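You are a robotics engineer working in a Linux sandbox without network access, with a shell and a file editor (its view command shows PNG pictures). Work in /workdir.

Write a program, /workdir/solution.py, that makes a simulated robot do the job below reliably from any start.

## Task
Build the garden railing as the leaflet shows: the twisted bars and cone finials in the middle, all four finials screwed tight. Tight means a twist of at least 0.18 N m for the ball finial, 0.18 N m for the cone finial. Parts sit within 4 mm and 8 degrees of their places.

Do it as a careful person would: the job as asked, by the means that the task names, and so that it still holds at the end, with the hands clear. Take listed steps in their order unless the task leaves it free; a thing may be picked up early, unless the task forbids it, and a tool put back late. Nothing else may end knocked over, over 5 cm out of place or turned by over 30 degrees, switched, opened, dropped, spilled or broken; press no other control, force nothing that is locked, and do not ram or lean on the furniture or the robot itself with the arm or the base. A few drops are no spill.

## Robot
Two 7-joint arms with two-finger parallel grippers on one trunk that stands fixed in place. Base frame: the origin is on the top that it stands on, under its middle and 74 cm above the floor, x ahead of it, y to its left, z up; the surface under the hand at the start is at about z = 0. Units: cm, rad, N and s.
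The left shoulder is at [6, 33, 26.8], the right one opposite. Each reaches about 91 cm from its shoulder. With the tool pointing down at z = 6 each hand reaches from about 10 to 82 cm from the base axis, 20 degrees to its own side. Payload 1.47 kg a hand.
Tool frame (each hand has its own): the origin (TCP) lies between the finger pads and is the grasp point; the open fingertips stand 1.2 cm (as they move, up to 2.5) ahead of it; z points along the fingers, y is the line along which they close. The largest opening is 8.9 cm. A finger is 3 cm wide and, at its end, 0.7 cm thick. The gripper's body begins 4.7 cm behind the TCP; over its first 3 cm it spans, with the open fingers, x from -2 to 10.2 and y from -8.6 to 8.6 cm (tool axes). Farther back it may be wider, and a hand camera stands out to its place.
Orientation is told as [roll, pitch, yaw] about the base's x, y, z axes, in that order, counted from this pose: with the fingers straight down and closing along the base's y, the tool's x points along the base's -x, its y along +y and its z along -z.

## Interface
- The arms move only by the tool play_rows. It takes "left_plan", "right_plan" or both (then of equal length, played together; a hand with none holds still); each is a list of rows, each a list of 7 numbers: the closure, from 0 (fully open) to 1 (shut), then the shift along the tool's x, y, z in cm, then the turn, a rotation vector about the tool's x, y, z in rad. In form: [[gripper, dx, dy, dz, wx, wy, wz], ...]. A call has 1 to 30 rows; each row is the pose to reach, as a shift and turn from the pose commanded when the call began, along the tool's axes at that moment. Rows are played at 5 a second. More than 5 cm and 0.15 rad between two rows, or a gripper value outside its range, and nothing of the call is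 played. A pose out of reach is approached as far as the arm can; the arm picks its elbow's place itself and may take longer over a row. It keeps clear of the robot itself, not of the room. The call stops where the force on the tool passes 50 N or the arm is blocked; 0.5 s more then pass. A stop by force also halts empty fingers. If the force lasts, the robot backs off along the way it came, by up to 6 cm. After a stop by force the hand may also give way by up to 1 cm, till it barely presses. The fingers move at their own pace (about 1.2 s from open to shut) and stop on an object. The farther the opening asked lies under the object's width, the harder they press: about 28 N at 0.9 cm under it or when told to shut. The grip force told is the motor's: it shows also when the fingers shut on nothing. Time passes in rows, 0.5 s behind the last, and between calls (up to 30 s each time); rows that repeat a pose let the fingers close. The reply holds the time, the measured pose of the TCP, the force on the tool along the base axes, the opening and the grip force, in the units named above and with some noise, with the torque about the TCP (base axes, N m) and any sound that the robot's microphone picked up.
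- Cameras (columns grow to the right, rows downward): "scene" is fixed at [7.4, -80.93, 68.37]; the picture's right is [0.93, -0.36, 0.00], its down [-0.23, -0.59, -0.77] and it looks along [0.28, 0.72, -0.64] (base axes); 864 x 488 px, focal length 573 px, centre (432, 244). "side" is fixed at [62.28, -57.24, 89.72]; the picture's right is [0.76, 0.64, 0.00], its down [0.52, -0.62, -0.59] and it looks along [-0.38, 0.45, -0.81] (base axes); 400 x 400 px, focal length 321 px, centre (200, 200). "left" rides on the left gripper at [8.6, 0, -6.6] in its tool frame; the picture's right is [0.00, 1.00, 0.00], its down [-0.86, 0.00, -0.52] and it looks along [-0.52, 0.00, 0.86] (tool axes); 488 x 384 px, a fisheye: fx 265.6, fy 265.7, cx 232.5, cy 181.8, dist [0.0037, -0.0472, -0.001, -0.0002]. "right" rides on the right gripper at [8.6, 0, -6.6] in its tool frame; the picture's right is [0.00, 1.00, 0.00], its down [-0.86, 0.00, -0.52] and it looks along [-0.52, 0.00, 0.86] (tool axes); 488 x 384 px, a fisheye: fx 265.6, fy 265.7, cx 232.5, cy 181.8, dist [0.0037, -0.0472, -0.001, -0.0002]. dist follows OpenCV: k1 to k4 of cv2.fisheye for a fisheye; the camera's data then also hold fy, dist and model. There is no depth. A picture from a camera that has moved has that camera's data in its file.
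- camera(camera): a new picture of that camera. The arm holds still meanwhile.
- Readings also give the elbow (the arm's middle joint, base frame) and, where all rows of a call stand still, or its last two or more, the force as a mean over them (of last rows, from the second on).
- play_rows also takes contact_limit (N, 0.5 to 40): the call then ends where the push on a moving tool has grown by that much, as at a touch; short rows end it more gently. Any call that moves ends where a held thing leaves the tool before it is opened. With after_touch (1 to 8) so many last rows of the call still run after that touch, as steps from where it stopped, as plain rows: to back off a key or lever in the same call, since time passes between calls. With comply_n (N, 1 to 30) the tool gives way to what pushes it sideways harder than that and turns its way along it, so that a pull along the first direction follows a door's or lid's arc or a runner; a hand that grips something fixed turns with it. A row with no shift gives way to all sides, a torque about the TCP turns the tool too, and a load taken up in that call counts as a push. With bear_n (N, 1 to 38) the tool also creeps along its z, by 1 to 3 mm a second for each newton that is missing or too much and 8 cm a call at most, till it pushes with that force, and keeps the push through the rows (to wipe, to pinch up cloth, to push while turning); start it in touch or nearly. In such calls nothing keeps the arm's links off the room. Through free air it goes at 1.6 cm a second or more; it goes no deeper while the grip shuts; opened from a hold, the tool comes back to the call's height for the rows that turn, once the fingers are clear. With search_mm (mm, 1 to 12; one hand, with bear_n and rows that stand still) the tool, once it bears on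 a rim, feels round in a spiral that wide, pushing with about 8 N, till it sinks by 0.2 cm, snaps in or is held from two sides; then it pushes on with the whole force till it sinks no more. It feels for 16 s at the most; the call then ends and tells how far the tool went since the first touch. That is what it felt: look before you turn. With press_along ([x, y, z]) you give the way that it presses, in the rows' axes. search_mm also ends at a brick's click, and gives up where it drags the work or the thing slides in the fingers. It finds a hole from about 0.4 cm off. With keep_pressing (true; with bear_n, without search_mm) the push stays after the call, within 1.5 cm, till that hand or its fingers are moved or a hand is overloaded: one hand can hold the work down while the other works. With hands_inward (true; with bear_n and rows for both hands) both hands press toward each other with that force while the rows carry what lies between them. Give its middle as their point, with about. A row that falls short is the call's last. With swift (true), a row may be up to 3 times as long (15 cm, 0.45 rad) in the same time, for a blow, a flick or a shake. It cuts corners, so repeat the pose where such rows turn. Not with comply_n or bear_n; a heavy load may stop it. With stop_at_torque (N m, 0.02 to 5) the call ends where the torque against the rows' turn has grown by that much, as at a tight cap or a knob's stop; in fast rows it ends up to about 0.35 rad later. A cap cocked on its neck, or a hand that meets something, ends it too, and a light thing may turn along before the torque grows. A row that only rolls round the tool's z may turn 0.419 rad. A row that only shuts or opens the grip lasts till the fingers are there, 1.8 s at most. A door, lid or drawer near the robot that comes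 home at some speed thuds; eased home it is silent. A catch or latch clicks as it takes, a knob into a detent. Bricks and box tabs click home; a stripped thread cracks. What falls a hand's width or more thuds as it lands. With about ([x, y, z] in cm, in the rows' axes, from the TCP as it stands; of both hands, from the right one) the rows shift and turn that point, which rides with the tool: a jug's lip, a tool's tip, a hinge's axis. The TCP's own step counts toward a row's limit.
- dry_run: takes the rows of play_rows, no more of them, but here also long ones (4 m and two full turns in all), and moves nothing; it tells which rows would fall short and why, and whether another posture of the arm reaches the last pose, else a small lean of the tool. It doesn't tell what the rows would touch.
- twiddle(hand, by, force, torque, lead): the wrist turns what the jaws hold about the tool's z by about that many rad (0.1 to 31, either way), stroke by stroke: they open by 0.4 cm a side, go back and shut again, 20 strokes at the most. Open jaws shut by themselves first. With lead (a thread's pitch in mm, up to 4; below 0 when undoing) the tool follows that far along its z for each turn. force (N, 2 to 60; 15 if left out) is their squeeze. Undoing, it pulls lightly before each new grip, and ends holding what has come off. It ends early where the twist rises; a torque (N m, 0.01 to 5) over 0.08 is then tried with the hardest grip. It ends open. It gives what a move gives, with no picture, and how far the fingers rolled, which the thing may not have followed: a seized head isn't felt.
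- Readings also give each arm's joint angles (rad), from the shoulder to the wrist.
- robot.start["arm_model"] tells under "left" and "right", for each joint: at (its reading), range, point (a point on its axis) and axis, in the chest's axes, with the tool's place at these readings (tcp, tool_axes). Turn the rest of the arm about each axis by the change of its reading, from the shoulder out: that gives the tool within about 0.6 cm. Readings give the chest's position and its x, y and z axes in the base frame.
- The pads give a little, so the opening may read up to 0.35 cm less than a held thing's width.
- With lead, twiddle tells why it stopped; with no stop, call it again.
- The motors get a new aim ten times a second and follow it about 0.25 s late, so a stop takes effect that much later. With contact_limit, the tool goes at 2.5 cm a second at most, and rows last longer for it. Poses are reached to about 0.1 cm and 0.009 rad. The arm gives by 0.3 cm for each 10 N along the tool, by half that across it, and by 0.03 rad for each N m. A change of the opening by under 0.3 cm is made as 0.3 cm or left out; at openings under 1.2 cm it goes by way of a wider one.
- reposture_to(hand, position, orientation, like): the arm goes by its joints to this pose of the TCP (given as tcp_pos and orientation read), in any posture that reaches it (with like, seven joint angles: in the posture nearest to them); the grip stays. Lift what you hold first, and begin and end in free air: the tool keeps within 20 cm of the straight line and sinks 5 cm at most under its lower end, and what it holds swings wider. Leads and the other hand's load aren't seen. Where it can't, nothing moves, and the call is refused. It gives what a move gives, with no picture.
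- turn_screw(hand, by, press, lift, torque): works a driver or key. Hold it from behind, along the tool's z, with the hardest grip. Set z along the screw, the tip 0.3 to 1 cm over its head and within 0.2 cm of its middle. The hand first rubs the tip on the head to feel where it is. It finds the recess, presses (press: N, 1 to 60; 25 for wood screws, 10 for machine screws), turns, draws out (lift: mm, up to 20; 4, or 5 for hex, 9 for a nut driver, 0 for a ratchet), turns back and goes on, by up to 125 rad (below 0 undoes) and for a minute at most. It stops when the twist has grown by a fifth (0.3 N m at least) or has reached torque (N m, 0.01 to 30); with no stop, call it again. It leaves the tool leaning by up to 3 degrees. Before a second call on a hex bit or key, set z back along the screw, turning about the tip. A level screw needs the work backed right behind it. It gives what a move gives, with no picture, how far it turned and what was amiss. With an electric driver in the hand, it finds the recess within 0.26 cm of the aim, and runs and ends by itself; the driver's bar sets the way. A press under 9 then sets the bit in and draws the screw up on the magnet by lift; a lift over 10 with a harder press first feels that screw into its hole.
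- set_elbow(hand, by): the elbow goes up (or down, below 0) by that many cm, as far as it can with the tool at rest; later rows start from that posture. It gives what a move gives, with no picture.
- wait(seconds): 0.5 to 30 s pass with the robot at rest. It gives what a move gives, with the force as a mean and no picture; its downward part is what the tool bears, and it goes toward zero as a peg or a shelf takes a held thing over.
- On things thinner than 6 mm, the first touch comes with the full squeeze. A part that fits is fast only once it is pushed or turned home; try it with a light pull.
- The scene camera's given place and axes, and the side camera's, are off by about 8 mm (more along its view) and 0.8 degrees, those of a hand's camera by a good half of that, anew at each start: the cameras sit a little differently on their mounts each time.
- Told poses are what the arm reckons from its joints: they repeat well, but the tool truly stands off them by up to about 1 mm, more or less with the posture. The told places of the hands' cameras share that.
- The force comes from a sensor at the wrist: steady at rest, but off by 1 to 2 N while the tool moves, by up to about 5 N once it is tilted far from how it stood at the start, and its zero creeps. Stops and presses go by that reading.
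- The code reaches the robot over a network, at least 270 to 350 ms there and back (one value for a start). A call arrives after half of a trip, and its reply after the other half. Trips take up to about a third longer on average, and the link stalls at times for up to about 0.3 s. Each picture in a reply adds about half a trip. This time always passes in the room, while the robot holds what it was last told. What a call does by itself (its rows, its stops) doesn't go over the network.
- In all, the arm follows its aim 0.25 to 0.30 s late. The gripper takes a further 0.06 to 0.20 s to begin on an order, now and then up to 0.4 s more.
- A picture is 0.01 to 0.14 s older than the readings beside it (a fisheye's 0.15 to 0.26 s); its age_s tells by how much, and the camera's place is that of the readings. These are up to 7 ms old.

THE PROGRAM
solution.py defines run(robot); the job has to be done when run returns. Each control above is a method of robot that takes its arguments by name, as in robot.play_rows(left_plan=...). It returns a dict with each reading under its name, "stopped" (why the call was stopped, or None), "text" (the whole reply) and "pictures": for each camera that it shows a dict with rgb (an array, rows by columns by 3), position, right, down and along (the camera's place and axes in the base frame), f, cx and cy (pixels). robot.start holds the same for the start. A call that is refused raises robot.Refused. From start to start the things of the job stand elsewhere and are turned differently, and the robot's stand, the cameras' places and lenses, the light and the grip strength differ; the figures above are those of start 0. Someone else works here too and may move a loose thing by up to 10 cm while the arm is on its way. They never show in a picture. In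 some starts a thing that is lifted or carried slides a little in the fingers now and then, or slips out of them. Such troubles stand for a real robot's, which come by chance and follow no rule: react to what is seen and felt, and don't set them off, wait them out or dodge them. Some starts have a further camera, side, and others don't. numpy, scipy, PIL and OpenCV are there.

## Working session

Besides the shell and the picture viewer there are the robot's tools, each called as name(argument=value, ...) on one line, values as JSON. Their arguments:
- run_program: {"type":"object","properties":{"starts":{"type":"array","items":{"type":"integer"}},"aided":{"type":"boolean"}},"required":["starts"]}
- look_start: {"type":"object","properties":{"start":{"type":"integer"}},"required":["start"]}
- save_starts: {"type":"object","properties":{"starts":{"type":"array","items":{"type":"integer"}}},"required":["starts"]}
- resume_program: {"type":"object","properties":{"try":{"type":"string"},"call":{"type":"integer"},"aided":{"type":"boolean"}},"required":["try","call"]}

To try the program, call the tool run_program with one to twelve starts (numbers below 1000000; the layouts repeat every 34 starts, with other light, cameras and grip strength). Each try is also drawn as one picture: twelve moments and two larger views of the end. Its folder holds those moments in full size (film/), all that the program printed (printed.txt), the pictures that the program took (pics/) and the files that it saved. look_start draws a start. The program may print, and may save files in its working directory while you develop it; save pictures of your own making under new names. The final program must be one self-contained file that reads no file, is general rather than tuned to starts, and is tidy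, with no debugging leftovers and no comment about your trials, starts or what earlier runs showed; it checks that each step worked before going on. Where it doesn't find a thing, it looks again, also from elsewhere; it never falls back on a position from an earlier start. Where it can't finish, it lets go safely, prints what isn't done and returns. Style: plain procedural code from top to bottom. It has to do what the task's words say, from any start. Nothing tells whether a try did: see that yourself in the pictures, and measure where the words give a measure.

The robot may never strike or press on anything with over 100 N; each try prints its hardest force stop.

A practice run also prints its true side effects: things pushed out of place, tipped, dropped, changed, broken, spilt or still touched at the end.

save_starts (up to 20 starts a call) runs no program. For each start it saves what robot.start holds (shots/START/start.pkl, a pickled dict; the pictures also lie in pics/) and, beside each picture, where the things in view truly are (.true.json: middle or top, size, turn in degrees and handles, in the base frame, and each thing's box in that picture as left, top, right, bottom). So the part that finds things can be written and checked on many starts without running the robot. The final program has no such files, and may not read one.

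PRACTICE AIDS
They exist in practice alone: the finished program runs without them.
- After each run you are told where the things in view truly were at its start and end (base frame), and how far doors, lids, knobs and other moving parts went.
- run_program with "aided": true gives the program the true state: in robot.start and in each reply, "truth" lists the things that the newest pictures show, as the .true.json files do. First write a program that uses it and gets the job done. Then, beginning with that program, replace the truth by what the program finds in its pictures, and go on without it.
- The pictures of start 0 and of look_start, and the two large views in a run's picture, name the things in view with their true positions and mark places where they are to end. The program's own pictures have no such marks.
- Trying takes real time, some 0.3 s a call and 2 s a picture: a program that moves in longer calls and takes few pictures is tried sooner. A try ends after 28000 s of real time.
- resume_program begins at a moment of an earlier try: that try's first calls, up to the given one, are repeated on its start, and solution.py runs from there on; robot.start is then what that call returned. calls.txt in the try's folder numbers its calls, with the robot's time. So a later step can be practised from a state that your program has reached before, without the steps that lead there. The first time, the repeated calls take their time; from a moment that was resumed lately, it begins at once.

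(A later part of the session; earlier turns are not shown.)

```bash
cd /workdir; cat dev/p1_shapes.py dev/p2_motion.py
```

```text
"""Builds the garden railing of the leaflet with two arms and their hand cameras.

Order of work: twisted bars, plain bars, straight rail, knuckles, scrolled rail, cone finials, ball finials.
Every part is located by fitting its outline to pictures, measured again in the fingers, and checked in its place.
Lengths are in cm, angles in rad. A pose is a 4 x 4 matrix in the base frame.
"""
from itertools import product

import cv2
import numpy as np
from scipy.ndimage import map_coordinates
from scipy.spatial.transform import Rotation

HANDS = ("left", "right")
S = {}  # what the program knows: robot, readings, commanded poses, camera mounts and the things on the table


class Stuck(Exception):
    """A step cannot be done."""


class Astray(Exception):
    """A thing is not where it was thought to be, or a move did not go as planned."""


# ---------------------------------------------------------------- poses

UP = np.array([0.0, 0.0, 1.0])
DOWNWARD = np.diag([-1.0, 1.0, -1.0])


def turn(vector):
    return cv2.Rodrigues(np.asarray(vector, float))[0]


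def turn_vector(matrix):
    return Rotation.from_matrix(matrix).as_rotvec()


def pose(place=(0, 0, 0), axes=None):
    result = np.eye(4)
    result[:3, 3] = place
    if axes is not None:
        result[:3, :3] = axes
    return result


def flat_pose(x, y, z, yaw):
    return pose((x, y, z), turn((0, 0, yaw)))


def tool_pose(place, yaw, pitch=0.0, roll=0.0):
    return pose(place, turn((0, 0, yaw)) @ turn((0, pitch, 0)) @ turn((roll, 0, 0)) @ DOWNWARD)


def inverse(frame):
    return np.linalg.inv(frame)


def apply(frame, points):
    return np.asarray(points, float) @ frame[:3, :3].T + frame[:3, 3]


def shifted(frame, by):
    return pose(frame[:3, 3] + by, frame[:3, :3])


def raised(frame, by):
    return shifted(frame, UP * by)


def nudged(frame, six):
    """The frame, shifted along and turned about its own axes."""
    return frame @ pose(six[:3], turn(six[3:6]))


def between(first, second, share):
    step = turn_vector(first[:3, :3].T @ second[:3, :3])
    return pose(first[:3, 3] * (1 - share) + second[:3, 3] * share, first[:3, :3] @ turn(step * share))


def apart(first, second):
    """Distance and angle between two poses."""
    return norm(first[:3, 3] - second[:3, 3]), norm(turn_vector(first[:3, :3].T @ second[:3, :3]))


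def norm(vector):
    return float(np.linalg.norm(vector))


def wrap(angle, period=2 * np.pi):
    return (angle + period / 2) % period - period / 2


def heading(vector):
    return float(np.arctan2(vector[1], vector[0]))


def lean(frame):
    return float(np.arccos(np.clip(frame[2, 2], -1, 1)))


# ---------------------------------------------------------------- shapes of the parts

SOCKET_X = (-12.0, -4.0, 4.0, 12.0)
SOCKET_TOP, SOCKET_FLOOR = 4.6, 1.2
BAR_BODY, BAR_LENGTH, PIN_RADIUS = 13.5, 19.0, 0.4
RAIL_THICK, KNUCKLE_HIGH = 0.8, 3.0
BLOCK_X, BLOCK_TOP, BLOCK_FLOOR = (-7.5, -2.5, 2.5, 7.5), 4.0, 0.8
LEAFLET_SIDE = [(-9.5, 0.1), (9.1, 26.5), (9.3, 26.3)]
SCROLL = [(13.9, 0), (14.7, 0.2), (15.3, 0.75), (15.6, 1.6), (15.45, 2.4), (14.95, 2.95), (14.3, 3.17), (13.7, 2.95),
          (13.3, 2.45), (13.2, 2)]
# Edge colours weigh the rise of R, G and B from a part to the wood round it, any change, and a change to a warmer hue.
IRON, COPPER, BRASS = (1, 0.3, -0.3, 0, 0), (-0.7, 1.2, 0.8, 0, 0), (0, -0.25, 1.6, 0, 0)
GLOSS, STEEL, MIRROR, HOLE = (0.2, 0.06, -0.06, 0, 0.48), (0, 0, 0, 1, 0), (0, 0, 0, 0, 0), (0.6, 0.7, 0.7, 0, 0)
BARS, RAILS, FINIALS = ("twisted", "plain"), ("straight", "scrolled"), ("cone", "ball")
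PROFILES = {  # (radius, height) from the foot up
    "knuckle": [(0.91, 0), (1.12, 0.5), (1.28, 1), (1.35, 1.5), (1.28, 2), (1.12, 2.5), (0.91, 3)],
    "ball": [(1.15, 0), (1.15, 0.3), (0.72, 0.92), (0.7, 1.2), (0.88, 1.5), (1.13, 1.8), (1.31, 2.2), (1.35, 2.55),
             (1.28, 3), (1.11, 3.3), (0.86, 3.6), (0.52, 3.8), (0.1, 3.9)],
    "cone": [(1.15, 0), (1.15, 0.3), (0.72, 0.9), (0.71, 1.2), (0.92, 1.5), (1.18, 1.8), (1.29, 2.1), (1.27, 2.4),
             (1.08, 3), (0.9, 3.5), (0.13, 5.5)],
}


def rectangle(half_x, half_y, x=0.0, y=0.0):
    return [(x - half_x, y - half_y), (x + half_x, y - half_y), (x + half_x, y + half_y), (x - half_x, y + half_y)]


def circle(radius, count=24, x=0.0, y=0.0):
    return [(x + radius * np.cos(a), y + radius * np.sin(a)) for a in np.arange(count) * 2 * np.pi / count]


def level(polygon, z):
    return np.array([[x, y, z] for x, y in polygon], float)


def prism(polygon, low, high):
    return np.vstack([level(polygon, low), level(polygon, high)])


def lathed(profile):
    return [np.vstack([level(circle(a[0]), a[1]), level(circle(b[0]), b[1])]) for a, b in zip(profile, profile[1:])]


def shape(solids, holes=(), colours=None, rim_colour=HOLE):
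    """Convex solids with their edge colours, and holes as (rim, lower rim or None)."""
    pieces = [*solids, *[rim for hole in holes for rim in hole if rim is not None]]
    ends = np.cumsum([0] + [len(piece) for piece in pieces])
    index = iter(np.arange(a, b) for a, b in zip(ends, ends[1:]))
    colours = list(colours or [IRON] * len(solids)) + [rim_colour] * (len(pieces) - len(solids))
    return {"points": np.vstack(pieces), "solids": [next(index) for _ in solids],
            "holes": [[None if rim is None else next(index) for rim in hole] for hole in holes],
            "colours": np.repeat(np.float32(colours), np.diff(ends), axis=0)}


def joined(parts):
    """One shape from (shape, pose) pairs, without their holes."""
    return shape([apply(frame, model["points"][index]) for model, frame in parts for index in model["solids"]], (),
                 [model["colours"][index[0]] for model, _ in parts for index in model["solids"]])


def make_shapes():
    feet = [prism([(x - 1.48, -5), (x, -6.77), (x + 1.48, -5), (x + 1.48, 5), (x, 6.77), (x - 1.48, 5)], 0, 0.9)
            for x in (-14.04, 14.04)]
    sockets = [prism(rectangle(1.3, 1.3, x), 2.6, SOCKET_TOP) for x in SOCKET_X]
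    rail_holes = [(level(circle(0.48, 16, x), RAIL_THICK), level(circle(0.48, 16, x), 0)) for x in SOCKET_X]
    scrolls = [prism(SCROLL, -1.2, 1.2)[:, [0, 2, 1]] * (side, 1, 1) for side in (1, -1)]
    square = rectangle(0.6, 0.6)
    rings = [level(rectangle(0.53, 0.53), 4.2 + k / 2) @ turn((0, 0, k * np.pi / 8)).T for k in range(17)]
    twist = [prism(square, 0, 4.2), prism(square, 12.2, BAR_BODY), *[np.vstack(pair) for pair in zip(rings, rings[1:])]]
    pin = [prism(circle(PIN_RADIUS, 16), BAR_BODY, BAR_LENGTH - 1), prism(circle(PIN_RADIUS, 20), BAR_LENGTH - 1, BAR_LENGTH)]
    shapes = {
        "foot": shape([prism(rectangle(16, 1.6), 0.9, 2.6), *feet, *sockets],
                      [(level(rectangle(0.68, 0.68, x), SOCKET_TOP), None) for x in SOCKET_X]),
        "plain": shape([prism(square, 0, BAR_BODY), *pin], (), [IRON, MIRROR, STEEL]),
        "twisted": shape([*twist, *pin], (), [IRON] * len(twist) + [MIRROR, STEEL]),
        "straight": shape([prism(rectangle(13.8, 1.2), 0, RAIL_THICK)], rail_holes, [GLOSS]),
        "scrolled": shape([prism(rectangle(13.9, 1.2), 0, RAIL_THICK), *scrolls], rail_holes, [GLOSS] * 3),
        "bar end": shape([prism(rectangle(0.57, 0.57), *span) for span in ((0, 3), (3, BAR_BODY))], (), [IRON, MIRROR]),
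        "pin": shape(pin, [(level(circle(PIN_RADIUS, 20), BAR_LENGTH), None)], [MIRROR, STEEL], STEEL),
        "block": shape([prism(rectangle(10.5, 3.75), 0, BLOCK_TOP)], (), [STEEL]),
        "leaflet": shape([np.array([(x, y, z) for x in (-21, 21) for y, z in LEAFLET_SIDE])], (), [STEEL]),
    }
    for kind, profile in PROFILES.items():
        holes = [(level(circle(0.46), KNUCKLE_HIGH), None)] if kind == "knuckle" else []
        shapes[kind] = shape(lathed(profile), holes, [COPPER if kind == "knuckle" else BRASS] * (len(profile) - 1))
    return shapes


SHAPES = make_shapes()
COUNTS = {"twisted": 2, "plain": 2, "straight": 1, "scrolled": 1, "knuckle": 4, "cone": 2, "ball": 2}
MIDDLES = {"foot": 0, "block": 0, "leaflet": 0, "twisted": 8, "plain": 8, "straight": 0.4, "scrolled": 0.4, "knuckle": 1.5, "ball": 2, "cone": 2.1}
BOXES = {  # what the hands keep clear of: (middle, half sizes, rounding, and any roll) in the thing's own frame
    "foot": [((0, 0, 2.3), (16, 1.6, 2.3), 0), ((-14, 0, 0.5), (1.5, 6.8, 0.5), 0), ((14, 0, 0.5), (1.5, 6.8, 0.5), 0)],
    **{kind: [((0, 0, 6.7), (0.1, 0.1, 6.1), 0.65), ((0, 0, 16), (0, 0, 2.65), 0.45)] for kind in BARS},
    "straight": [((0, 0, 0.4), (13.8, 1.2, 0.4), 0)],
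    "scrolled": [((0, 0, 0.4), (14, 1.2, 0.4), 0), *[((x, 0, 1.6), (1.2, 1.2, 1.6), 0) for x in (-14.4, 14.4)]],
    "knuckle": [((0, 0, 1.5), (0, 0, 0.4), 1.35)],
    "ball": [((0, 0, 1.7), (0, 0, 0.9), 1.35)],
    "cone": [((0, 0, 1.6), (0, 0, 0.8), 1.3), ((0, 0, 4), (0, 0, 0.9), 0.7)],
    "block": [((0, 0, 2), (10.5, 3.75, 2), 0)],
    "rest": [((0, 0, 0.6), (8.6, 8.2, 0.6), 0)],
    "leaflet": [((0, 1.4, 12.2), (21.4, 16.2, 2), 0.15, 0.958), ((0, 5, 8), (21, 4.5, 8), 0.7)],
}


def tip_ahead(gap):
    """How far the fingertips stand ahead of the TCP at this opening."""
    return 5.5 * np.sqrt(1 - (gap / 11 - 0.16) ** 2) - 3.0


def finger_solids(gap):
    tip, inner = tip_ahead(gap), gap / 2
    finger = [prism(rectangle(1.5, 0.35, 0, inner + 0.35), tip - 1.6, tip),
              prism(rectangle(1.5, 0.7, 0, inner + 0.7), tip - 4.5, tip - 1.6),
              np.vstack([level(rectangle(1.5, 1.0, 0, inner + 1.3), tip - 4.3),
                         level(rectangle(1.5, 2.0, 0, inner + 2.2), tip - 7.3)])]
    return [piece * (1, side, 1) for piece in finger for side in (1, -1)]


PALM = np.vstack([level(rectangle(2, 4.2), -4.7), level(rectangle(2.3, 5.2), -8), level(rectangle(3.7, 4.5), -13)])


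# ---------------------------------------------------------------- arms: kinematics and clearance

OPEN = 8.88
SLIP = 4.0  # how far a bar may have slid down in the fingers
PARKED = np.array([0, -0.6, 0, 1.6, 0, 1.2, 0])
STANCES = [(0, 0), (0.5, 0), (-0.5, 0), (1.1, 0), (-1.1, 0), (0, 2.7), (0, -2.7), (0, 1.9), (0, -1.9)]  # see postures
LENS = pose((8.6, 0, -6.6), np.array([[0, 1, 0], [-0.8559, 0, -0.5172], [-0.5172, 0, 0.8559]]).T)


def load_arms(start):
    for hand in HANDS:
        model = start["arm_model"][hand]
        axes = np.array(model["axis"], float)
        axes /= np.linalg.norm(axes, axis=1)[:, None]
        left, _, right = np.linalg.svd(np.array(model["tool_axes"], float).T)
        S["arm"][hand] = {"axes": axes, "cross": np.array([np.cross(np.eye(3), axis) for axis in axes]),
                          "points": np.array(model["point"], float), "at": np.array(model["at"], float),
                          "range": np.array(model["range"], float), "tool": pose(model["tcp"], left @ right),
                          "chest": np.array(start["chest position"], float)}


def shoulder(hand):
    return S["arm"][hand]["points"][0] + S["arm"][hand]["chest"]


def chain(hand, joints):
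    """For each row of joint angles: a point on every joint axis, the axes, and the tool's pose."""
    arm = S["arm"][hand]
    axes, place = np.tile(np.eye(3), (len(joints), 1, 1)), np.tile(arm["chest"], (len(joints), 1))
    points, directions = [], []
    for k in range(7):
        point, cross, angle = arm["points"][k], arm["cross"][k], (joints[:, k] - arm["at"][k])[:, None, None]
        points.append(axes @ point + place)
        directions.append(axes @ arm["axes"][k])
        axes = axes @ (np.eye(3) + np.sin(angle) * cross + (1 - np.cos(angle)) * (cross @ cross))
        place = points[-1] - axes @ point
    tools = np.tile(np.eye(4), (len(joints), 1, 1))
    tools[:, :3, :3], tools[:, :3, 3] = axes, place
    return np.stack(points, 1), np.stack(directions, 1), tools @ arm["tool"]


def solve(hand, joints, goals, rounds, weights=np.ones(7)):
    """Damped least squares from the given angles; returns the angles and whether they reach the goals."""
    joints = joints.copy()
    for _ in range(rounds + 1):
        points, axes, tools = chain(hand, joints)
        miss = np.hstack([(goals[:, :3, 3] - tools[:, :3, 3]) / 30,
                          turn_vector(goals[:, :3, :3] @ tools[:, :3, :3].transpose(0, 2, 1))])
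        jacobian = np.concatenate([np.cross(axes, tools[:, None, :3, 3] - points) / 30, axes], 2)
        weighted = jacobian * weights[:, None]
        square = jacobian.transpose(0, 2, 1) @ weighted + 2e-4 * np.eye(6)
        step = (weighted @ np.linalg.solve(square, miss[:, :, None]))[:, :, 0]
        joints += step * np.minimum(1, 0.5 / np.maximum(abs(step).max(1), 1e-9))[:, None]
    return joints, np.linalg.norm(miss, axis=1) < 0.004


def slack(hand, joints):
    """How far each posture is from a joint's end or from a stretched elbow."""
    ends = S["arm"][hand]["range"]
    return np.minimum(np.minimum(joints - ends[:, 0], ends[:, 1] - joints).min(-1), joints[..., 3] - 0.42)


def postures(hand, goals, swivel, flip):
    """Elbow-up postures for the goals, with the upper arm's roll held at the swivel, or else the forearm's at the flip."""
    arm = S["arm"][hand]
    joints = np.tile([0, -0.2, swivel, 2.4 if flip else 1.9, flip, -0.8 if flip else 1.4, 0], (len(goals), 1))
    wrist, now = goals[:, :3, 3] - 20 * goals[:, :3, 2] - shoulder(hand), chain(hand, joints)[2][:, :3, 3] - shoulder(hand)
    joints[:, 0] = wrap(np.arctan2(wrist[:, 1], wrist[:, 0]) - np.arctan2(now[:, 1], now[:, 0])) * arm["axes"][0, 2]
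    _, axes, tools = chain(hand, joints)
    twist = tools[:, :3, :3].transpose(0, 2, 1) @ goals[:, :3, :3]
    joints[:, 6] = (np.arctan2(twist[:, 1, 0] - twist[:, 0, 1], twist[:, 0, 0] + twist[:, 1, 1])
                    * (axes[:, 6] * tools[:, :3, 2]).sum(1))
    joints, good = solve(hand, joints, goals, 16, np.array([1, 1, flip != 0, 1, flip == 0, 1, 1.0]))
    joints[:, ::2] = wrap(joints[:, ::2])
    return joints, good


def follow(hand, joints, starts, goals, steps):
    """The postures that the arm passes on straight tool moves, and whether it gets through."""
    passed, good = [], np.ones(len(joints), bool)
    spin = turn_vector(starts[:, :3, :3].transpose(0, 2, 1) @ goals[:, :3, :3])
    for share in np.arange(1, steps + 1) / steps:
        now = starts * (1 - share) + goals * share
        now[:, :3, :3] = starts[:, :3, :3] @ Rotation.from_rotvec(spin * share).as_matrix()
        before = joints
        joints, reached = solve(hand, joints, now, 3)
        good &= reached & (abs(joints - before).max(1) < 0.7) & (slack(hand, joints) > 0.06)
        passed.append(joints)
    return np.stack(passed, 1), good


def hand_spheres(gap):
    """Spheres (x, y, z, radius) that cover the gripper, in the tool frame."""
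    tip, inner = tip_ahead(gap), gap / 2
    spheres = [(x, side * (inner + out), tip - back, radius) for side in (1, -1)
               for out, back, radius, xs in ((0.35, 0.35, 0.36, (-1.2, -0.4, 0.4, 1.2)), (0.35, 1.1, 0.4, (-1.15, 0, 1.15)),
                                             (0.7, 2.2, 0.8, (-0.85, 0.85)), (0.7, 3.5, 0.9, (-0.8, 0.8)),
                                             (1.4, 5.0, 1.4, (-0.6, 0.6)), (2.8, 6.6, 1.9, (0,)))
               for x in xs]
    spheres += [(0, y, -6.7, 2.1) for y in (-3, -1, 1, 3)] + [(0, y, -10, 3.2) for y in (-3.2, 0, 3.2)]
    spheres += [(0, 0, z, 4.6) for z in (-13.5, -18, -22, -26)] + [(0, y, -15, 1.6) for y in (-5.2, 5.2)]
    spheres += [(-3.9, y, z, 1.7) for y in (-0.9, 0.9) for z in (-8.7, -11)]
    spheres += [(8.8, 0, -7.1, 2.3), (6.6, 0, -9.4, 1.4), (4.6, 0, -10.9, 1.4)]
    return np.array(spheres, float)


def load_spheres(kind, held):
    """Spheres that cover a part held at this pose in the tool frame."""
    if kind in PROFILES:
        own = np.array([(0, 0, z, r) for r, z in PROFILES[kind] if r - 0.3 < z < PROFILES[kind][-1][1] - r + 0.3])
    elif kind in BARS:
        own = np.array([(0, 0, z, 0.7) for z in np.linspace(0.7 - SLIP, 18.3, 16)])
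    else:
        own = [(x, y, 0.4, 0.45) for x in np.linspace(-13.4, 13.4, 21) for y in (-0.8, 0.8)]
        own = np.array(own + [(x, 0, 1.7, 1.7) for x in (-14, 14) if kind == "scrolled"])
    return np.column_stack([apply(held, own[:, :3]), own[:, 3]])


def link_spheres(points, axes):
    """Spheres along forearm and wrist (the first seven) and upper arm, for the output of chain."""
    base, elbow, wrist = points[:, 1], points[:, 3], points[:, 5]
    centres = [wrist, wrist + 5 * axes[:, 5], wrist - 5 * axes[:, 5]]
    centres += [wrist + (elbow - wrist) * share for share in (0.2, 0.4, 0.6, 0.8)]
    centres += [elbow + 4 * axes[:, 3], elbow - 4 * axes[:, 3], elbow * 0.7 + base * 0.3, elbow * 0.4 + base * 0.6]
    return np.stack(centres, 1), np.array([5.5, 5, 5, 6.5, 6.5, 7, 7.5, 7, 7, 7.5, 7.5])


def other(hand):
    return HANDS[1 - HANDS.index(hand)]


def column(hand):
    """The arm's base, with the distance that the robot keeps from it."""
    base = shoulder(hand)
    return [(pose(base * (1, 1, 0.2)), (0, 0, 5.3), 7.7), (pose(base * (1, 1, 0.7)), (0, 0, 9), 7.0),
            (pose(base * (1, 1, 0) + (-7, 0, 3.5)), (2, 1, 1), 1.5)]


def fixtures(skip=()):
    """Rounded boxes (frame, half sizes, rounding) for the things on the table, the walls and the robot's post."""
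    boxes = [(pose((0, 0, 4)), (0, 0, 4), 5.5), (pose((-3, 0, 10)), (6, 2, 0.5), 2), (pose((-6, 0, 45)), (4, 0, 35), 3)]
    for thing in S["things"]:
        if not any(thing is left_out for left_out in skip) and thing["pose"] is not None:
            boxes += [(thing["pose"] @ pose(middle, turn((sum(roll), 0, 0))), half, rounding)
                      for middle, half, rounding, *roll in BOXES[thing["kind"]]]
    return boxes + S["room"]


def obstacles(hand, skip=(), alone=False):
    """The fixtures and the other arm, as it stands or, for a hand that works alone, as it is parked."""
    points, axes, tools = chain(other(hand), (PARKED if alone else joints_now(other(hand)))[None])
    centres, radii = link_spheres(points, axes)
    margin = 6.7 if alone or S["parked"][other(hand)] else 1
    arm = [(pose(centre), (0, 0, 0), radius + margin) for centre, radius in zip([*centres[0], shoulder(other(hand))], [*radii, 7])]
    arm += [(frame, half, rounding + 1.5) for frame, half, rounding in column(other(hand))]
    return fixtures(skip) + arm + [(tools[0] @ pose((2.5, 0, -12)), (5, 5, 12), 4.5)]


def box_distance(boxes, centres):
    """Distance of each point from the nearest box."""
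    nearest = np.full(centres.shape[:-1], np.inf, np.float32)
    centres = centres.astype(np.float32)
    for frame, half, rounding in boxes:
        out = abs((centres - np.float32(frame[:3, 3])) @ np.float32(frame[:3, :3])) - np.float32(half)
        inside = np.minimum(np.maximum(np.maximum(out[..., 0], out[..., 1]), out[..., 2]), 0)
        np.maximum(out, 0, out=out)
        np.minimum(nearest, np.sqrt(np.einsum("...k,...k", out, out)) + inside - rounding, out=nearest)
    return nearest


def clearance(hand, joints, spheres, boxes, floor=0.0):
    """For each posture, the least room of the arm with these tool spheres; floor lowers the table for the fingers."""
    points, axes, tools = chain(hand, joints)
    links, link_radii = link_spheres(points, axes)
    centres = np.concatenate([spheres[:, :3] @ tools[:, :3, :3].transpose(0, 2, 1) + tools[:, None, :3, 3], links], 1)
    radii = np.concatenate([spheres[:, 3] + np.clip(-spheres[:, 2] - 3, 0, 10) * 0.06, link_radii + 0.8])
    lowered = floor * np.concatenate([spheres[:, 2] > -2.2, np.zeros(len(link_radii))])
    room = np.minimum(box_distance(boxes, centres), centres[..., 2] + lowered) - radii
    own = box_distance(column(hand), centres[:, :-6]) - radii[:-6]
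    upper = (np.linalg.norm(centres[:, :len(spheres) + 3, None] - links[:, None, -4:], axis=3).min(2)
             - radii[:len(spheres) + 3] - 5)
    return np.minimum(room.min(1), np.minimum(own.min(1), upper.min(1)))


def failures(hand, option):
    """How often this hand has failed at the last pose of the option."""
    gaps = [apart(tool, option["path"][-1]) for failed_hand, tool in S["failed"] if failed_hand == hand]
    return sum(distance < 2 and angle < 0.3 for distance, angle in gaps)


def blame(option):
    S["failed"].append((option["hand"], option["path"][-1]))


def choose(hand, options, gap, skip=(), alone=False, floor=1.5, stances=STANCES):
    """Ranks options {"path": tool poses, "cost": number} by whether the arm can follow them, and by their room."""
    spheres, boxes, ranked = hand_spheres(gap), obstacles(hand, skip, alone), {}
    options = [dict(option, cost=option["cost"] + 4 * failures(hand, option)) for option in options]
    for swivel, flip in stances:
        todo = [k for k in range(len(options)) if k not in ranked or ranked[k]["room"] < 1.0]
        if not todo:
            break
        paths = np.array([options[k]["path"] for k in todo])
        joints, good = postures(hand, paths[:, 0], swivel, flip)
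        good &= slack(hand, joints) > 0.1
        todo, paths, passed = np.array(todo)[good], paths[good], joints[good][:, None]
        if not len(todo):
            continue
        good = np.ones(len(todo), bool)
        for leg in range(paths.shape[1] - 1):
            distance, angle = np.max([apart(path[leg], path[leg + 1]) for path in paths], 0)
            steps = int(np.clip(max(distance / 2.5, angle / 0.25), 1, 8))
            more, through = follow(hand, passed[:, -1], paths[:, leg], paths[:, leg + 1], steps)
            passed, good = np.concatenate([passed, more], 1), good & through
        for k, row in zip(todo[good], passed[good]):
            room, ease = clearance(hand, row, spheres, boxes, floor).min(), slack(hand, row).min()
            score = 2 * min(room, 1.0) + 0.3 * min(room, 3.0) + 2 * min(ease, 0.4) - 20 * (room <= 0)
            score -= 0.3 * abs(swivel) + 2 * abs(flip) + options[k]["cost"]
            if k not in ranked or score > ranked[k]["score"]:
                ranked[k] = dict(options[k], hand=hand, joints=row[0], room=room, score=score, flip=flip)
    return sorted(ranked.values(), key=lambda option: -option["score"])


# ---------------------------------------------------------------- arms: moves

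def keep(reply):
    S["reply"] = reply
    return reply


def reading(hand, name):
    return np.array(S["reply"][f"{hand}_{name}"], float)


def joints_now(hand):
    return reading(hand, "joint angles")


def gap_now(hand):
    return float(reading(hand, "finger_gap"))


def tool_now(hand):
    roll, pitch, yaw = reading(hand, "orientation")
    return tool_pose(reading(hand, "tcp_pos"), yaw, pitch, roll)


def pause(seconds=0.5):
    return keep(S["robot"].wait(seconds=seconds))


def play(hand, poses, gap=None, **how):
    """Plays one row per pose. Returns why the call was stopped, or None."""
    if gap is not None:
        S["closure"][hand] = float(np.clip(1 - gap / OPEN, 0, 1))
    reply = keep(S["robot"].play_rows(**{f"{hand}_plan": rows_for(hand, poses)}, **how))
    distance, angle = apart(tool_now(hand), poses[-1])
    short = "bear_n" not in how and (distance > 0.6 or angle > 0.05)
    S["aim"][hand] = tool_now(hand) if reply["stopped"] or short or "bear_n" in how else poses[-1]
    debug_move(hand, reply, short)
    return reply["stopped"] or ("fell short" if short else None)


def slide(hand, goal, gap=None, step=2.5, **how):
    """A straight tool move. Returns why it was stopped, or None."""
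    start = S["aim"][hand]
    distance, angle = apart(start, goal)
    count = int(np.ceil(max(distance / step, angle / 0.12, 1e-6)))
    poses = [between(start, goal, (k + 1) / count) for k in range(count)]
    for first in range(0, count, 24):
        stopped = play(hand, poses[first:first + 24], gap, **how)
        if stopped:
            return stopped
    return None


def set_gap(hand, gap):
    play(hand, [S["aim"][hand]], gap)
    return gap_now(hand)


def hoists(hand, posture, tool, heights, spheres, boxes):
    """For each height a (tool pose, posture) that a straight and clear move up from this one leads to, or None."""
    inward = (shoulder(hand) - tool[:3, 3]) * (1, 1, 0)
    far, tops = norm(inward), []
    for height in heights:
        rise = max(height - tool[2, 3], 0)
        pull = np.clip(far - np.sqrt(max(60 ** 2 - max(height - 2, 0) ** 2, 400)) - 6, 0, rise) if far > 30 else -min(30 - far, rise)
        tops += [shifted(raised(tool, rise), inward / far * pull * share) for share in ((0, 0.5, 1) if far > 26 else (1, 0.5, 0))]
    tops = np.array(tops)
    passed, good = follow(hand, np.tile(posture, (len(tops), 1)), np.tile(tool, (len(tops), 1, 1)), tops, 8)
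    good |= np.linalg.norm(tops[:, :3, 3] - tool[:3, 3], axis=1) < 0.01
    room = clearance(hand, np.vstack([posture, *passed]), spheres, boxes)
    good &= room[1:].reshape(len(tops), -1).min(1) > min(room[0] - 0.2, 1.0)
    return [next(((tops[n], passed[n, -1]) for n in range(k, k + 3) if good[n]), None) for k in range(0, len(tops), 3)]


def swing_room(hand, postures, spheres, boxes):
    """The least room on joint moves through the postures; less of it is asked for close to a cramped first or last one."""
    passed = np.vstack([np.linspace(a, b, int(4 + 9 * abs(b - a).max())) for a, b in zip(postures, postures[1:])])
    room = clearance(hand, passed, spheres, boxes)
    excused = [0.8 - room[end] - 4 * abs(passed - passed[end]).max(1) for end in (0, -1)]
    return (room + np.maximum(np.maximum(*excused), 0)).min()


def route(hand, joints, goal, load, detour):
    """A clear way to a posture: up, across by the joints, down. Returns the top of the way up and the postures across, or None."""
    gap = max(gap_now(hand), OPEN * (1 - S["closure"][hand]))
    spheres = hand_spheres(gap) if load is None else np.vstack([hand_spheres(gap), load])
    boxes, start = obstacles(hand), S["aim"][hand]
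    heights = [h for h in range(8, 60, 4) if h > min(start[2, 3], goal[2, 3]) - 4]
    ends = zip(hoists(hand, joints_now(hand), start, heights, spheres, boxes), hoists(hand, joints, goal, heights, spheres, boxes))
    ways = [(up[0], [up[1], down[1]]) for up, down in ends if up and down]
    detours = []
    for top, (first, last) in [ways[k] for k in S["dice"].integers(len(ways), size=60)] if ways else ():
        via = (first + last) / 2 + S["dice"].normal(size=7) * (0.4, 0.4, 0.2, 0.4, 0.2, 0.4, 1.2)
        detours += [(top, [first, via, last])] * bool(slack(hand, via) > 0.1)
    best, least = None, 0.3
    for way in detours if detour else ways + detours:
        if least > (2.5 if detour or len(way[1]) == 2 else 1.0):
            break
        room = swing_room(hand, way[1], spheres, boxes)
        if room > least + 0.3:
            best, least = way, room
    return best


def swing(hand, joints):
    """Moves by the joints, in pieces so short that the robot takes the direct way. Returns whether it got there."""
    start = joints_now(hand)
    points, _, tools = chain(hand, np.linspace(start, joints, 9))
    places = tools[:, :3, 3]
    bulge = places - np.linspace(places[0], places[-1], 9)
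    if np.linalg.norm(bulge, axis=1).max() > 14 or bulge[:, 2].min() < -3.5:
        return swing(hand, (start + joints) / 2) and swing(hand, joints)
    angles = Rotation.from_matrix(tools[-1, :3, :3] @ DOWNWARD).as_euler("xyz")
    try:
        reply = keep(S["robot"].reposture_to(hand=hand, position=places[-1].tolist(), orientation=angles.tolist(), like=joints.tolist()))
    except S["robot"].Refused:
        debug("refused", start.round(1), joints.round(1))
        return False
    S["aim"][hand] = tool_now(hand) if reply["stopped"] else tools[-1]
    debug_move(hand, reply, False)
    return not reply["stopped"] and np.linalg.norm(chain(hand, joints_now(hand)[None])[0][0] - points[-1], axis=1).max() < 7


def travel(hand, option, load=None):
    """Takes the hand to the first pose of a ranked option. Returns whether it got there."""
    goal = option["path"][0]
    for attempt in range(3):
        way = route(hand, option["joints"], goal, load, attempt > 0)
        if way is None or load is not None and gap_now(hand) < 0.4:
            debug("no route")
            return False
        top, postures = way
        if len(postures) > 2: debug("detour", attempt)
        S["parked"][hand] = False
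        if apart(top, S["aim"][hand])[0] > 0.3 and slide(hand, top, step=4):
            continue
        if all(swing(hand, posture) for posture in postures[1:]):
            return apart(S["aim"][hand], goal)[0] < 0.15 or not slide(hand, goal, step=4)
    return False


def rows_for(hand, poses):
    steps = [inverse(S["aim"][hand]) @ goal for goal in poses]
    return [[S["closure"][hand], *map(float, step[:3, 3]), *map(float, turn_vector(step[:3, :3]))] for step in steps]


def in_reach(hand, poses):
    return not len(poses) or "every row is in reach" in S["robot"].dry_run(**{f"{hand}_plan": rows_for(hand, poses)})["text"]


def go(ranked, load=None, least=0.0, tries=6):
    """Travels to the best option that has room and a clear way, and returns it; None if there is none."""
    for option in [option for option in ranked if option["room"] > least][:tries]:
        arrived = travel(option["hand"], option, load)
        if load is not None and gap_now(option["hand"]) < 0.4:
            raise Astray("the part has left the fingers")
        if arrived and in_reach(option["hand"], option["path"][1:]):
            return option
        blame(option)
        debug("option failed", option["path"][0][:3, 3], option["room"])
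    return None


def park(hand):
    """Folds the arm high over its own base."""
    joints = np.r_[PARKED[:6], np.clip(joints_now(hand)[6], -2.6, 2.6)]
    if not S["parked"][hand]:
        S["parked"][hand] = travel(hand, {"path": chain(hand, joints[None])[2], "joints": joints})
        debug("parked", hand, S["parked"][hand])


def employ(hand):
    park(other(hand))
    S["busy"] = hand
```

```bash
cd /workdir; cat dev/p3_vision.py dev/hooks.py
```

```text
# ---------------------------------------------------------------- pictures and outline fits

def make_view(picture, hand=None):
    left, _, right = np.linalg.svd(np.array([picture["right"], picture["down"], picture["along"]], float).T)
    view = {key: picture[key] for key in ("f", "fy", "cx", "cy", "dist", "rgb") if key in picture}
    view.update(hand=hand, told=pose(picture["position"], left @ right))
    view["eye"] = view["told"]
    view["image"] = cv2.GaussianBlur(np.float32(picture["rgb"]), (0, 0), 0.6)
    view["free"] = np.ones(view["image"].shape[:2], np.uint8)
    if hand:
        view.update(tool=tool_now(hand), gap=gap_now(hand), joints={each: joints_now(each) for each in HANDS})
        remount(view)
    return view


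def remount(view):
    """Applies the hand's camera correction and masks the gripper and the dark corners of the lens."""
    view["eye"] = nudged(view["told"], S["mount"][view["hand"]])
    rows, columns = np.indices(view["free"].shape)
    lit = np.hypot(columns - view["cx"], rows - view["cy"]) < 0.96 * view["f"]
    gripper = [(shape([*finger_solids(view["gap"]), PALM]), view["tool"])]
    view["free"] = np.uint8(lit & ~covered(view, gripper, 5 if S["mount"][view["hand"]].any() else 31))


def look(hand):
    return make_view(S["robot"].camera(camera=hand)["pictures"][hand], hand)


def project(view, points):
    local = (points - view["eye"][:3, 3]) @ view["eye"][:3, :3]
    if "dist" in view:
        radius = np.maximum(np.hypot(local[..., 0], local[..., 1]), 1e-9)
        angle = np.arctan2(radius, local[..., 2])
        square, k = np.minimum(angle, 1.2) ** 2, view["dist"]
        scale = angle * (1 + square * (k[0] + square * (k[1] + square * (k[2] + square * k[3])))) / radius
    else:
        scale = 1 / np.maximum(local[..., 2], 1e-3)
    return np.stack([view["f"] * local[..., 0] * scale + view["cx"],
                     view.get("fy", view["f"]) * local[..., 1] * scale + view["cy"]], -1)


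def rays(view, pixels):
    plane = (np.asarray(pixels, float) - (view["cx"], view["cy"])) / (view["f"], view.get("fy", view["f"]))
    radius = np.maximum(np.linalg.norm(plane, axis=-1), 1e-9)
    angle = np.arctan(radius)
    if "dist" in view:
        k = view["dist"]
        for _ in range(8):
            square = np.minimum(angle, 1.2) ** 2
            angle = radius / (1 + square * (k[0] + square * (k[1] + square * (k[2] + square * k[3]))))
    local = np.concatenate([plane * (np.sin(angle) / radius)[..., None], np.cos(angle)[..., None]], -1)
    return local @ view["eye"][:3, :3].T


def sample(image, pixels):
    pixels = np.float32(np.clip(pixels, -1e4, 1e4))
    return cv2.remap(image, pixels[..., 0], pixels[..., 1], cv2.INTER_LINEAR, borderMode=cv2.BORDER_CONSTANT)


def hull(view, points, index):
    """The corners of a convex solid that make its outline, in order."""
    out = points[index] - view["eye"][:3, 3]
    ahead = out.mean(0) / norm(out.mean(0))
    if (out @ ahead).min() < 0.2 or ahead @ view["eye"][:3, 2] < 0.05:
        return None
    right = np.cross(view["eye"][:3, 1], ahead)
    flat = np.stack([out @ right, out @ np.cross(ahead, right)], 1) / (out @ ahead)[:, None]
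    return index[cv2.convexHull(np.float32(flat * 1000), returnPoints=False).ravel()]


def silhouette(view, points, model, zoom=1, hulls=None):
    mask = np.zeros(np.array(view["free"].shape) * zoom, np.uint8)
    shares = np.linspace(0, 1, 7)[None, :-1, None]
    for corners in hulls or [hull(view, points, index) for index in model["solids"]]:
        if corners is not None:
            line = points[corners][:, None] * (1 - shares) + points[np.roll(corners, -1)][:, None] * shares
            polygon = np.clip((project(view, line.reshape(-1, 3)) + 0.5) * zoom - 0.5, -1e4, 1e4)
            cv2.fillPoly(mask, [np.int32(np.round(polygon * 16))], 1, cv2.LINE_8, 4)
    return mask


def covered(view, parts, margin=5):
    """The picture's pixels on or next to the given (shape, pose) pairs."""
    mask = np.zeros_like(view["free"])
    for model, frame in parts:
        mask |= silhouette(view, apply(frame, model["points"]), model)
    return cv2.dilate(mask, np.ones((margin, margin), np.uint8)) > 0


def without(view, parts):
    return dict(view, free=np.uint8((view["free"] > 0) & ~covered(view, parts)))


def stations(view, points, loop, step):
    """Evenly spaced places round a loop of corners: (corner, next corner, share, pixel, outward normal)."""
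    after = np.roll(loop, -1)
    lengths = np.clip(np.linalg.norm(project(view, points[loop]) - project(view, points[after]), axis=1), 1e-6, 600)
    ends = np.r_[0, np.cumsum(lengths)]
    marks = np.arange(step / 2, ends[-1], step)
    k = np.searchsorted(ends, marks) - 1
    first, second, share = loop[k], after[k], ((marks - ends[k]) / lengths[k])[:, None]
    places = points[first] + (points[second] - points[first]) * share
    pixels = project(view, places)
    tangent = project(view, places + (points[second] - points[first]) * 1e-3) - pixels
    return first, second, share, pixels, tangent[:, ::-1] * (1, -1) / np.maximum(np.hypot(*tangent.T), 1e-12)[:, None]


def within(polygon, pixels, margin):
    return np.array([cv2.pointPolygonTest(polygon, tuple(map(float, pixel)), True) > margin for pixel in pixels], bool)


def outline(view, points, model, step=2.5):
    """Stations on the visible outline and hole rims, each with the colour that rises outward across its edge."""
    hulls = [hull(view, points, index) for index in model["solids"]]
    pieces = [stations(view, points, corners, step) for corners in hulls if corners is not None]
    if not sum(len(piece[0]) for piece in pieces):
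        return None
    marks = [np.concatenate(column) for column in zip(*pieces)]
    outside = marks[3][:, None] + marks[4][:, None] * np.array([[1.2], [3.0]])
    seen = sample(silhouette(view, points, model, 2, hulls), outside * 2 + 0.5).max(1) == 0
    pieces = [(*marks, model["colours"][marks[0]] * seen[:, None])]
    for rim, lower in model["holes"]:
        mouth = np.float32(project(view, points[rim]))
        if cv2.contourArea(mouth, True) > -8:
            continue
        marks, sign = stations(view, points, rim[::-1], step * 0.6), 1
        if lower is not None:
            sign = np.where(within(np.float32(project(view, points[lower])), marks[3], 0), -1, 1)[:, None]
            below = stations(view, points, lower[::-1], step * 0.6)
            pieces.append((*below, -model["colours"][below[0]] * within(mouth, below[3], 1)[:, None]))
        pieces.append((*marks, model["colours"][marks[0]] * sign))
    marks = [np.concatenate(column) for column in zip(*pieces)]
    seen = marks[5].any(1) & (sample(view["free"], marks[3][:, None] + marks[4][:, None] * np.array([[-2.0], [3.0]])).min(1) > 0)
    return [column[seen] for column in marks] if seen.any() else None


def edge_offsets(view, pixels, normal, colours, reach):
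    """How far along each normal the picture's edge lies, and how clear it is (0 to 1)."""
    offsets = np.arange(-reach - 2, reach + 2.01, 0.5)
    profile = sample(view["image"], pixels[:, None] + normal[:, None] * offsets[:, None])
    warmth = (profile[..., 0] - profile[..., 2]) / (profile[..., 0] + profile[..., 2] + 12)
    warmer = np.clip((warmth[:, 6:] - warmth[:, :-6]) / 0.08, 0, 1)
    rise, offsets = profile[:, 4:-2] - profile[:, 2:-4], offsets[3:-3]
    slope = np.einsum("nkc,nc->nk", rise, colours[:, :3]) + np.linalg.norm(rise, axis=2) * (colours[:, 3:4] + colours[:, 4:] * warmer)
    peaks = (slope[:, 1:-1] >= slope[:, 2:]) & (slope[:, 1:-1] >= slope[:, :-2])
    score = slope[:, 1:-1] * np.exp(-0.5 * (offsets[1:-1] / reach) ** 2) * peaks
    k, rows = score.argmax(1) + 1, np.arange(len(score))
    before, peak, after = slope[rows, k - 1], slope[rows, k], slope[rows, k + 1]
    fine = np.clip(0.5 * (before - after) / np.minimum(before - 2 * peak + after, -1e-6), -1, 1)
    return offsets[k] + 0.5 * fine, np.clip(peak / 10, 0, 1) * (score.max(1) > 2.5)


def fit(arrange, model, spread, reaches=(8, 5, 3, 2, 2)):
    """Finds the numbers x for which arrange(x), a list of (view, pose of the model), matches the pictures' edges.

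    spread says how far each number may be from zero. Returns x and the share of the outline that lies on edges.
    """
    spread = np.array(spread, float)
    x, quality = np.zeros(len(spread)), 0.0
    for reach in reaches:
        found = []
        for k, (view, frame) in enumerate(arrange(x)):
            marks = outline(view, apply(frame, model["points"]), model)
            if marks:
                first, second, share, pixels, normal, colours = marks
                offset, weight = edge_offsets(view, pixels, normal, colours, reach)
                own = model["points"][first] * (1 - share) + model["points"][second] * share
                found.append((k, own, normal, (pixels * normal).sum(1) + offset, weight))
        if sum(len(entry[1]) for entry in found) < 8:
            return x, 0.0

        def misses(numbers):
            scene = arrange(numbers)
            return np.concatenate([(project(scene[k][0], apply(scene[k][1], own)) * normal).sum(1) - edge
                                   for k, own, normal, edge, _ in found])

        clear, miss = np.concatenate([entry[4] for entry in found]), misses(x)
        jacobian = np.stack([(misses(x + unit * 1e-4) - miss) / 1e-4 for unit in np.eye(len(x))], 1)
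        step = np.zeros(len(x))
        for width in (reach, reach / 2, reach / 3, reach / 4, reach / 4):
            weight = clear / (1 + ((miss + jacobian @ step) / width) ** 2) ** 2
            step = -np.linalg.solve(jacobian.T @ (jacobian * weight[:, None]) + np.diag(spread ** -2),
                                    jacobian.T @ (weight * miss) + x / spread ** 2)
        x += step
        quality = float(np.mean((abs(miss + jacobian @ step) < 0.9) & (clear > 0)))
    return x, quality


def fit_pose(views, model, guess, spread, reaches=(8, 5, 3, 2, 2), about=None):
    """Fits a thing that stands still; spread is along and round the axes of the pose about (its own, if left out)."""
    about = guess if about is None else about
    own = inverse(about) @ guess
    x, quality = fit(lambda x: [(view, nudged(about, x) @ own) for view in views], model, np.maximum(spread, 1e-5), reaches)
    return nudged(about, x) @ own, quality


def facing(point, distance, yaw, pitch=0.0, roll=0.0, right=0.0, down=-0.1):
    """The tool pose from which the camera sees the point at this distance and at this place in its picture."""
    tool = tool_pose((0, 0, 0), yaw, pitch, roll)
    eye = tool @ LENS
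    direction = eye[:3, :3] @ (np.tan(right), np.tan(down), 1)
    return shifted(tool, point - direction / norm(direction) * distance - eye[:3, 3])


# DEV-BEGIN
import pickle, time
DEV = {"log": [], "pics": [], "t0": time.time(), "label": ""}
np.set_printoptions(precision=3, suppress=True, linewidth=200)
def debug(*a):
    with open("log.txt", "a") as f: print(f"[{S['reply']['clock']:.0f} p{len(DEV['pics'])}]", *a, file=f)
class Spy:
    def __init__(s, r): s.r = r; s.Refused = r.Refused; s.start = r.start
    def __getattr__(s, n):
        def f(**k):
            try: rep = getattr(s.r, n)(**k)
            except s.Refused as e:
                DEV["log"].append({"call": n, "args": k, "refused": str(e)}); raise
            DEV["log"].append({a: b for a, b in rep.items() if a != "pictures"} | {"call": n, "args": k})
            if "truth" in rep: DEV["truth"] = rep["truth"]
            return rep
        return f
_look = look
def look(hand):
    v = _look(hand)
    DEV["pics"].append({k: x for k, x in v.items() if k not in ("image", "free", "rgb", "tints")} | {"joints": {h: joints_now(h) for h in HANDS}, "mount": S["mount"][hand].copy(), "label": DEV["label"], "call": len(DEV["log"]), "truth": DEV.get("truth")})
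    return v
def debug_move(hand, r, short):
    if short or (r["stopped"] and "force on the tool changed" not in r["stopped"]) or "sound" in r["text"] or "heard" in r["text"]: say("MOVE", hand)
def say(tag,h):
    r=S['reply']; debug(tag,r[h+'_tcp_pos'],r[h+'_orientation'],'F',r[h+'_contact_force'],'gap',r[h+'_finger_gap'],*[l[:150] for l in r['text'].split('\n') if not l.startswith(('clock','left_','right_','chest')) and 'force on the tool changed' not in l and 'allow a turn' not in l])
def tr(name, near):
    T=[t for t in DEV.get('truth') or [] if name in t['name']]
    if T:
        t=min(T,key=lambda t:norm(np.array(t['centre'])-near)); debug('   TRUE',t['name'],t['centre'],t['foot_top_z'],t['yaw'],t['tilt'])
def dev_count():
    DEV["n"] = DEV.get("n", 0) + 1
    if DEV["n"] > 3: raise Stuck("dev limit")
def label(t): DEV["label"] = t
def dev_save():
    pickle.dump({"log": DEV["log"], "pics": DEV["pics"], "start": {k: v for k, v in S["robot"].start.items() if k != "pictures"}, "S": {k: v for k, v in S.items() if k not in ("robot", "views")}}, open("data.pkl", "wb"))
    print("real time", round(time.time() - DEV["t0"]), "cpu", round(time.process_time()), "MB", __import__("resource").getrusage(0).ru_maxrss // 1024)
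# DEV-END
```

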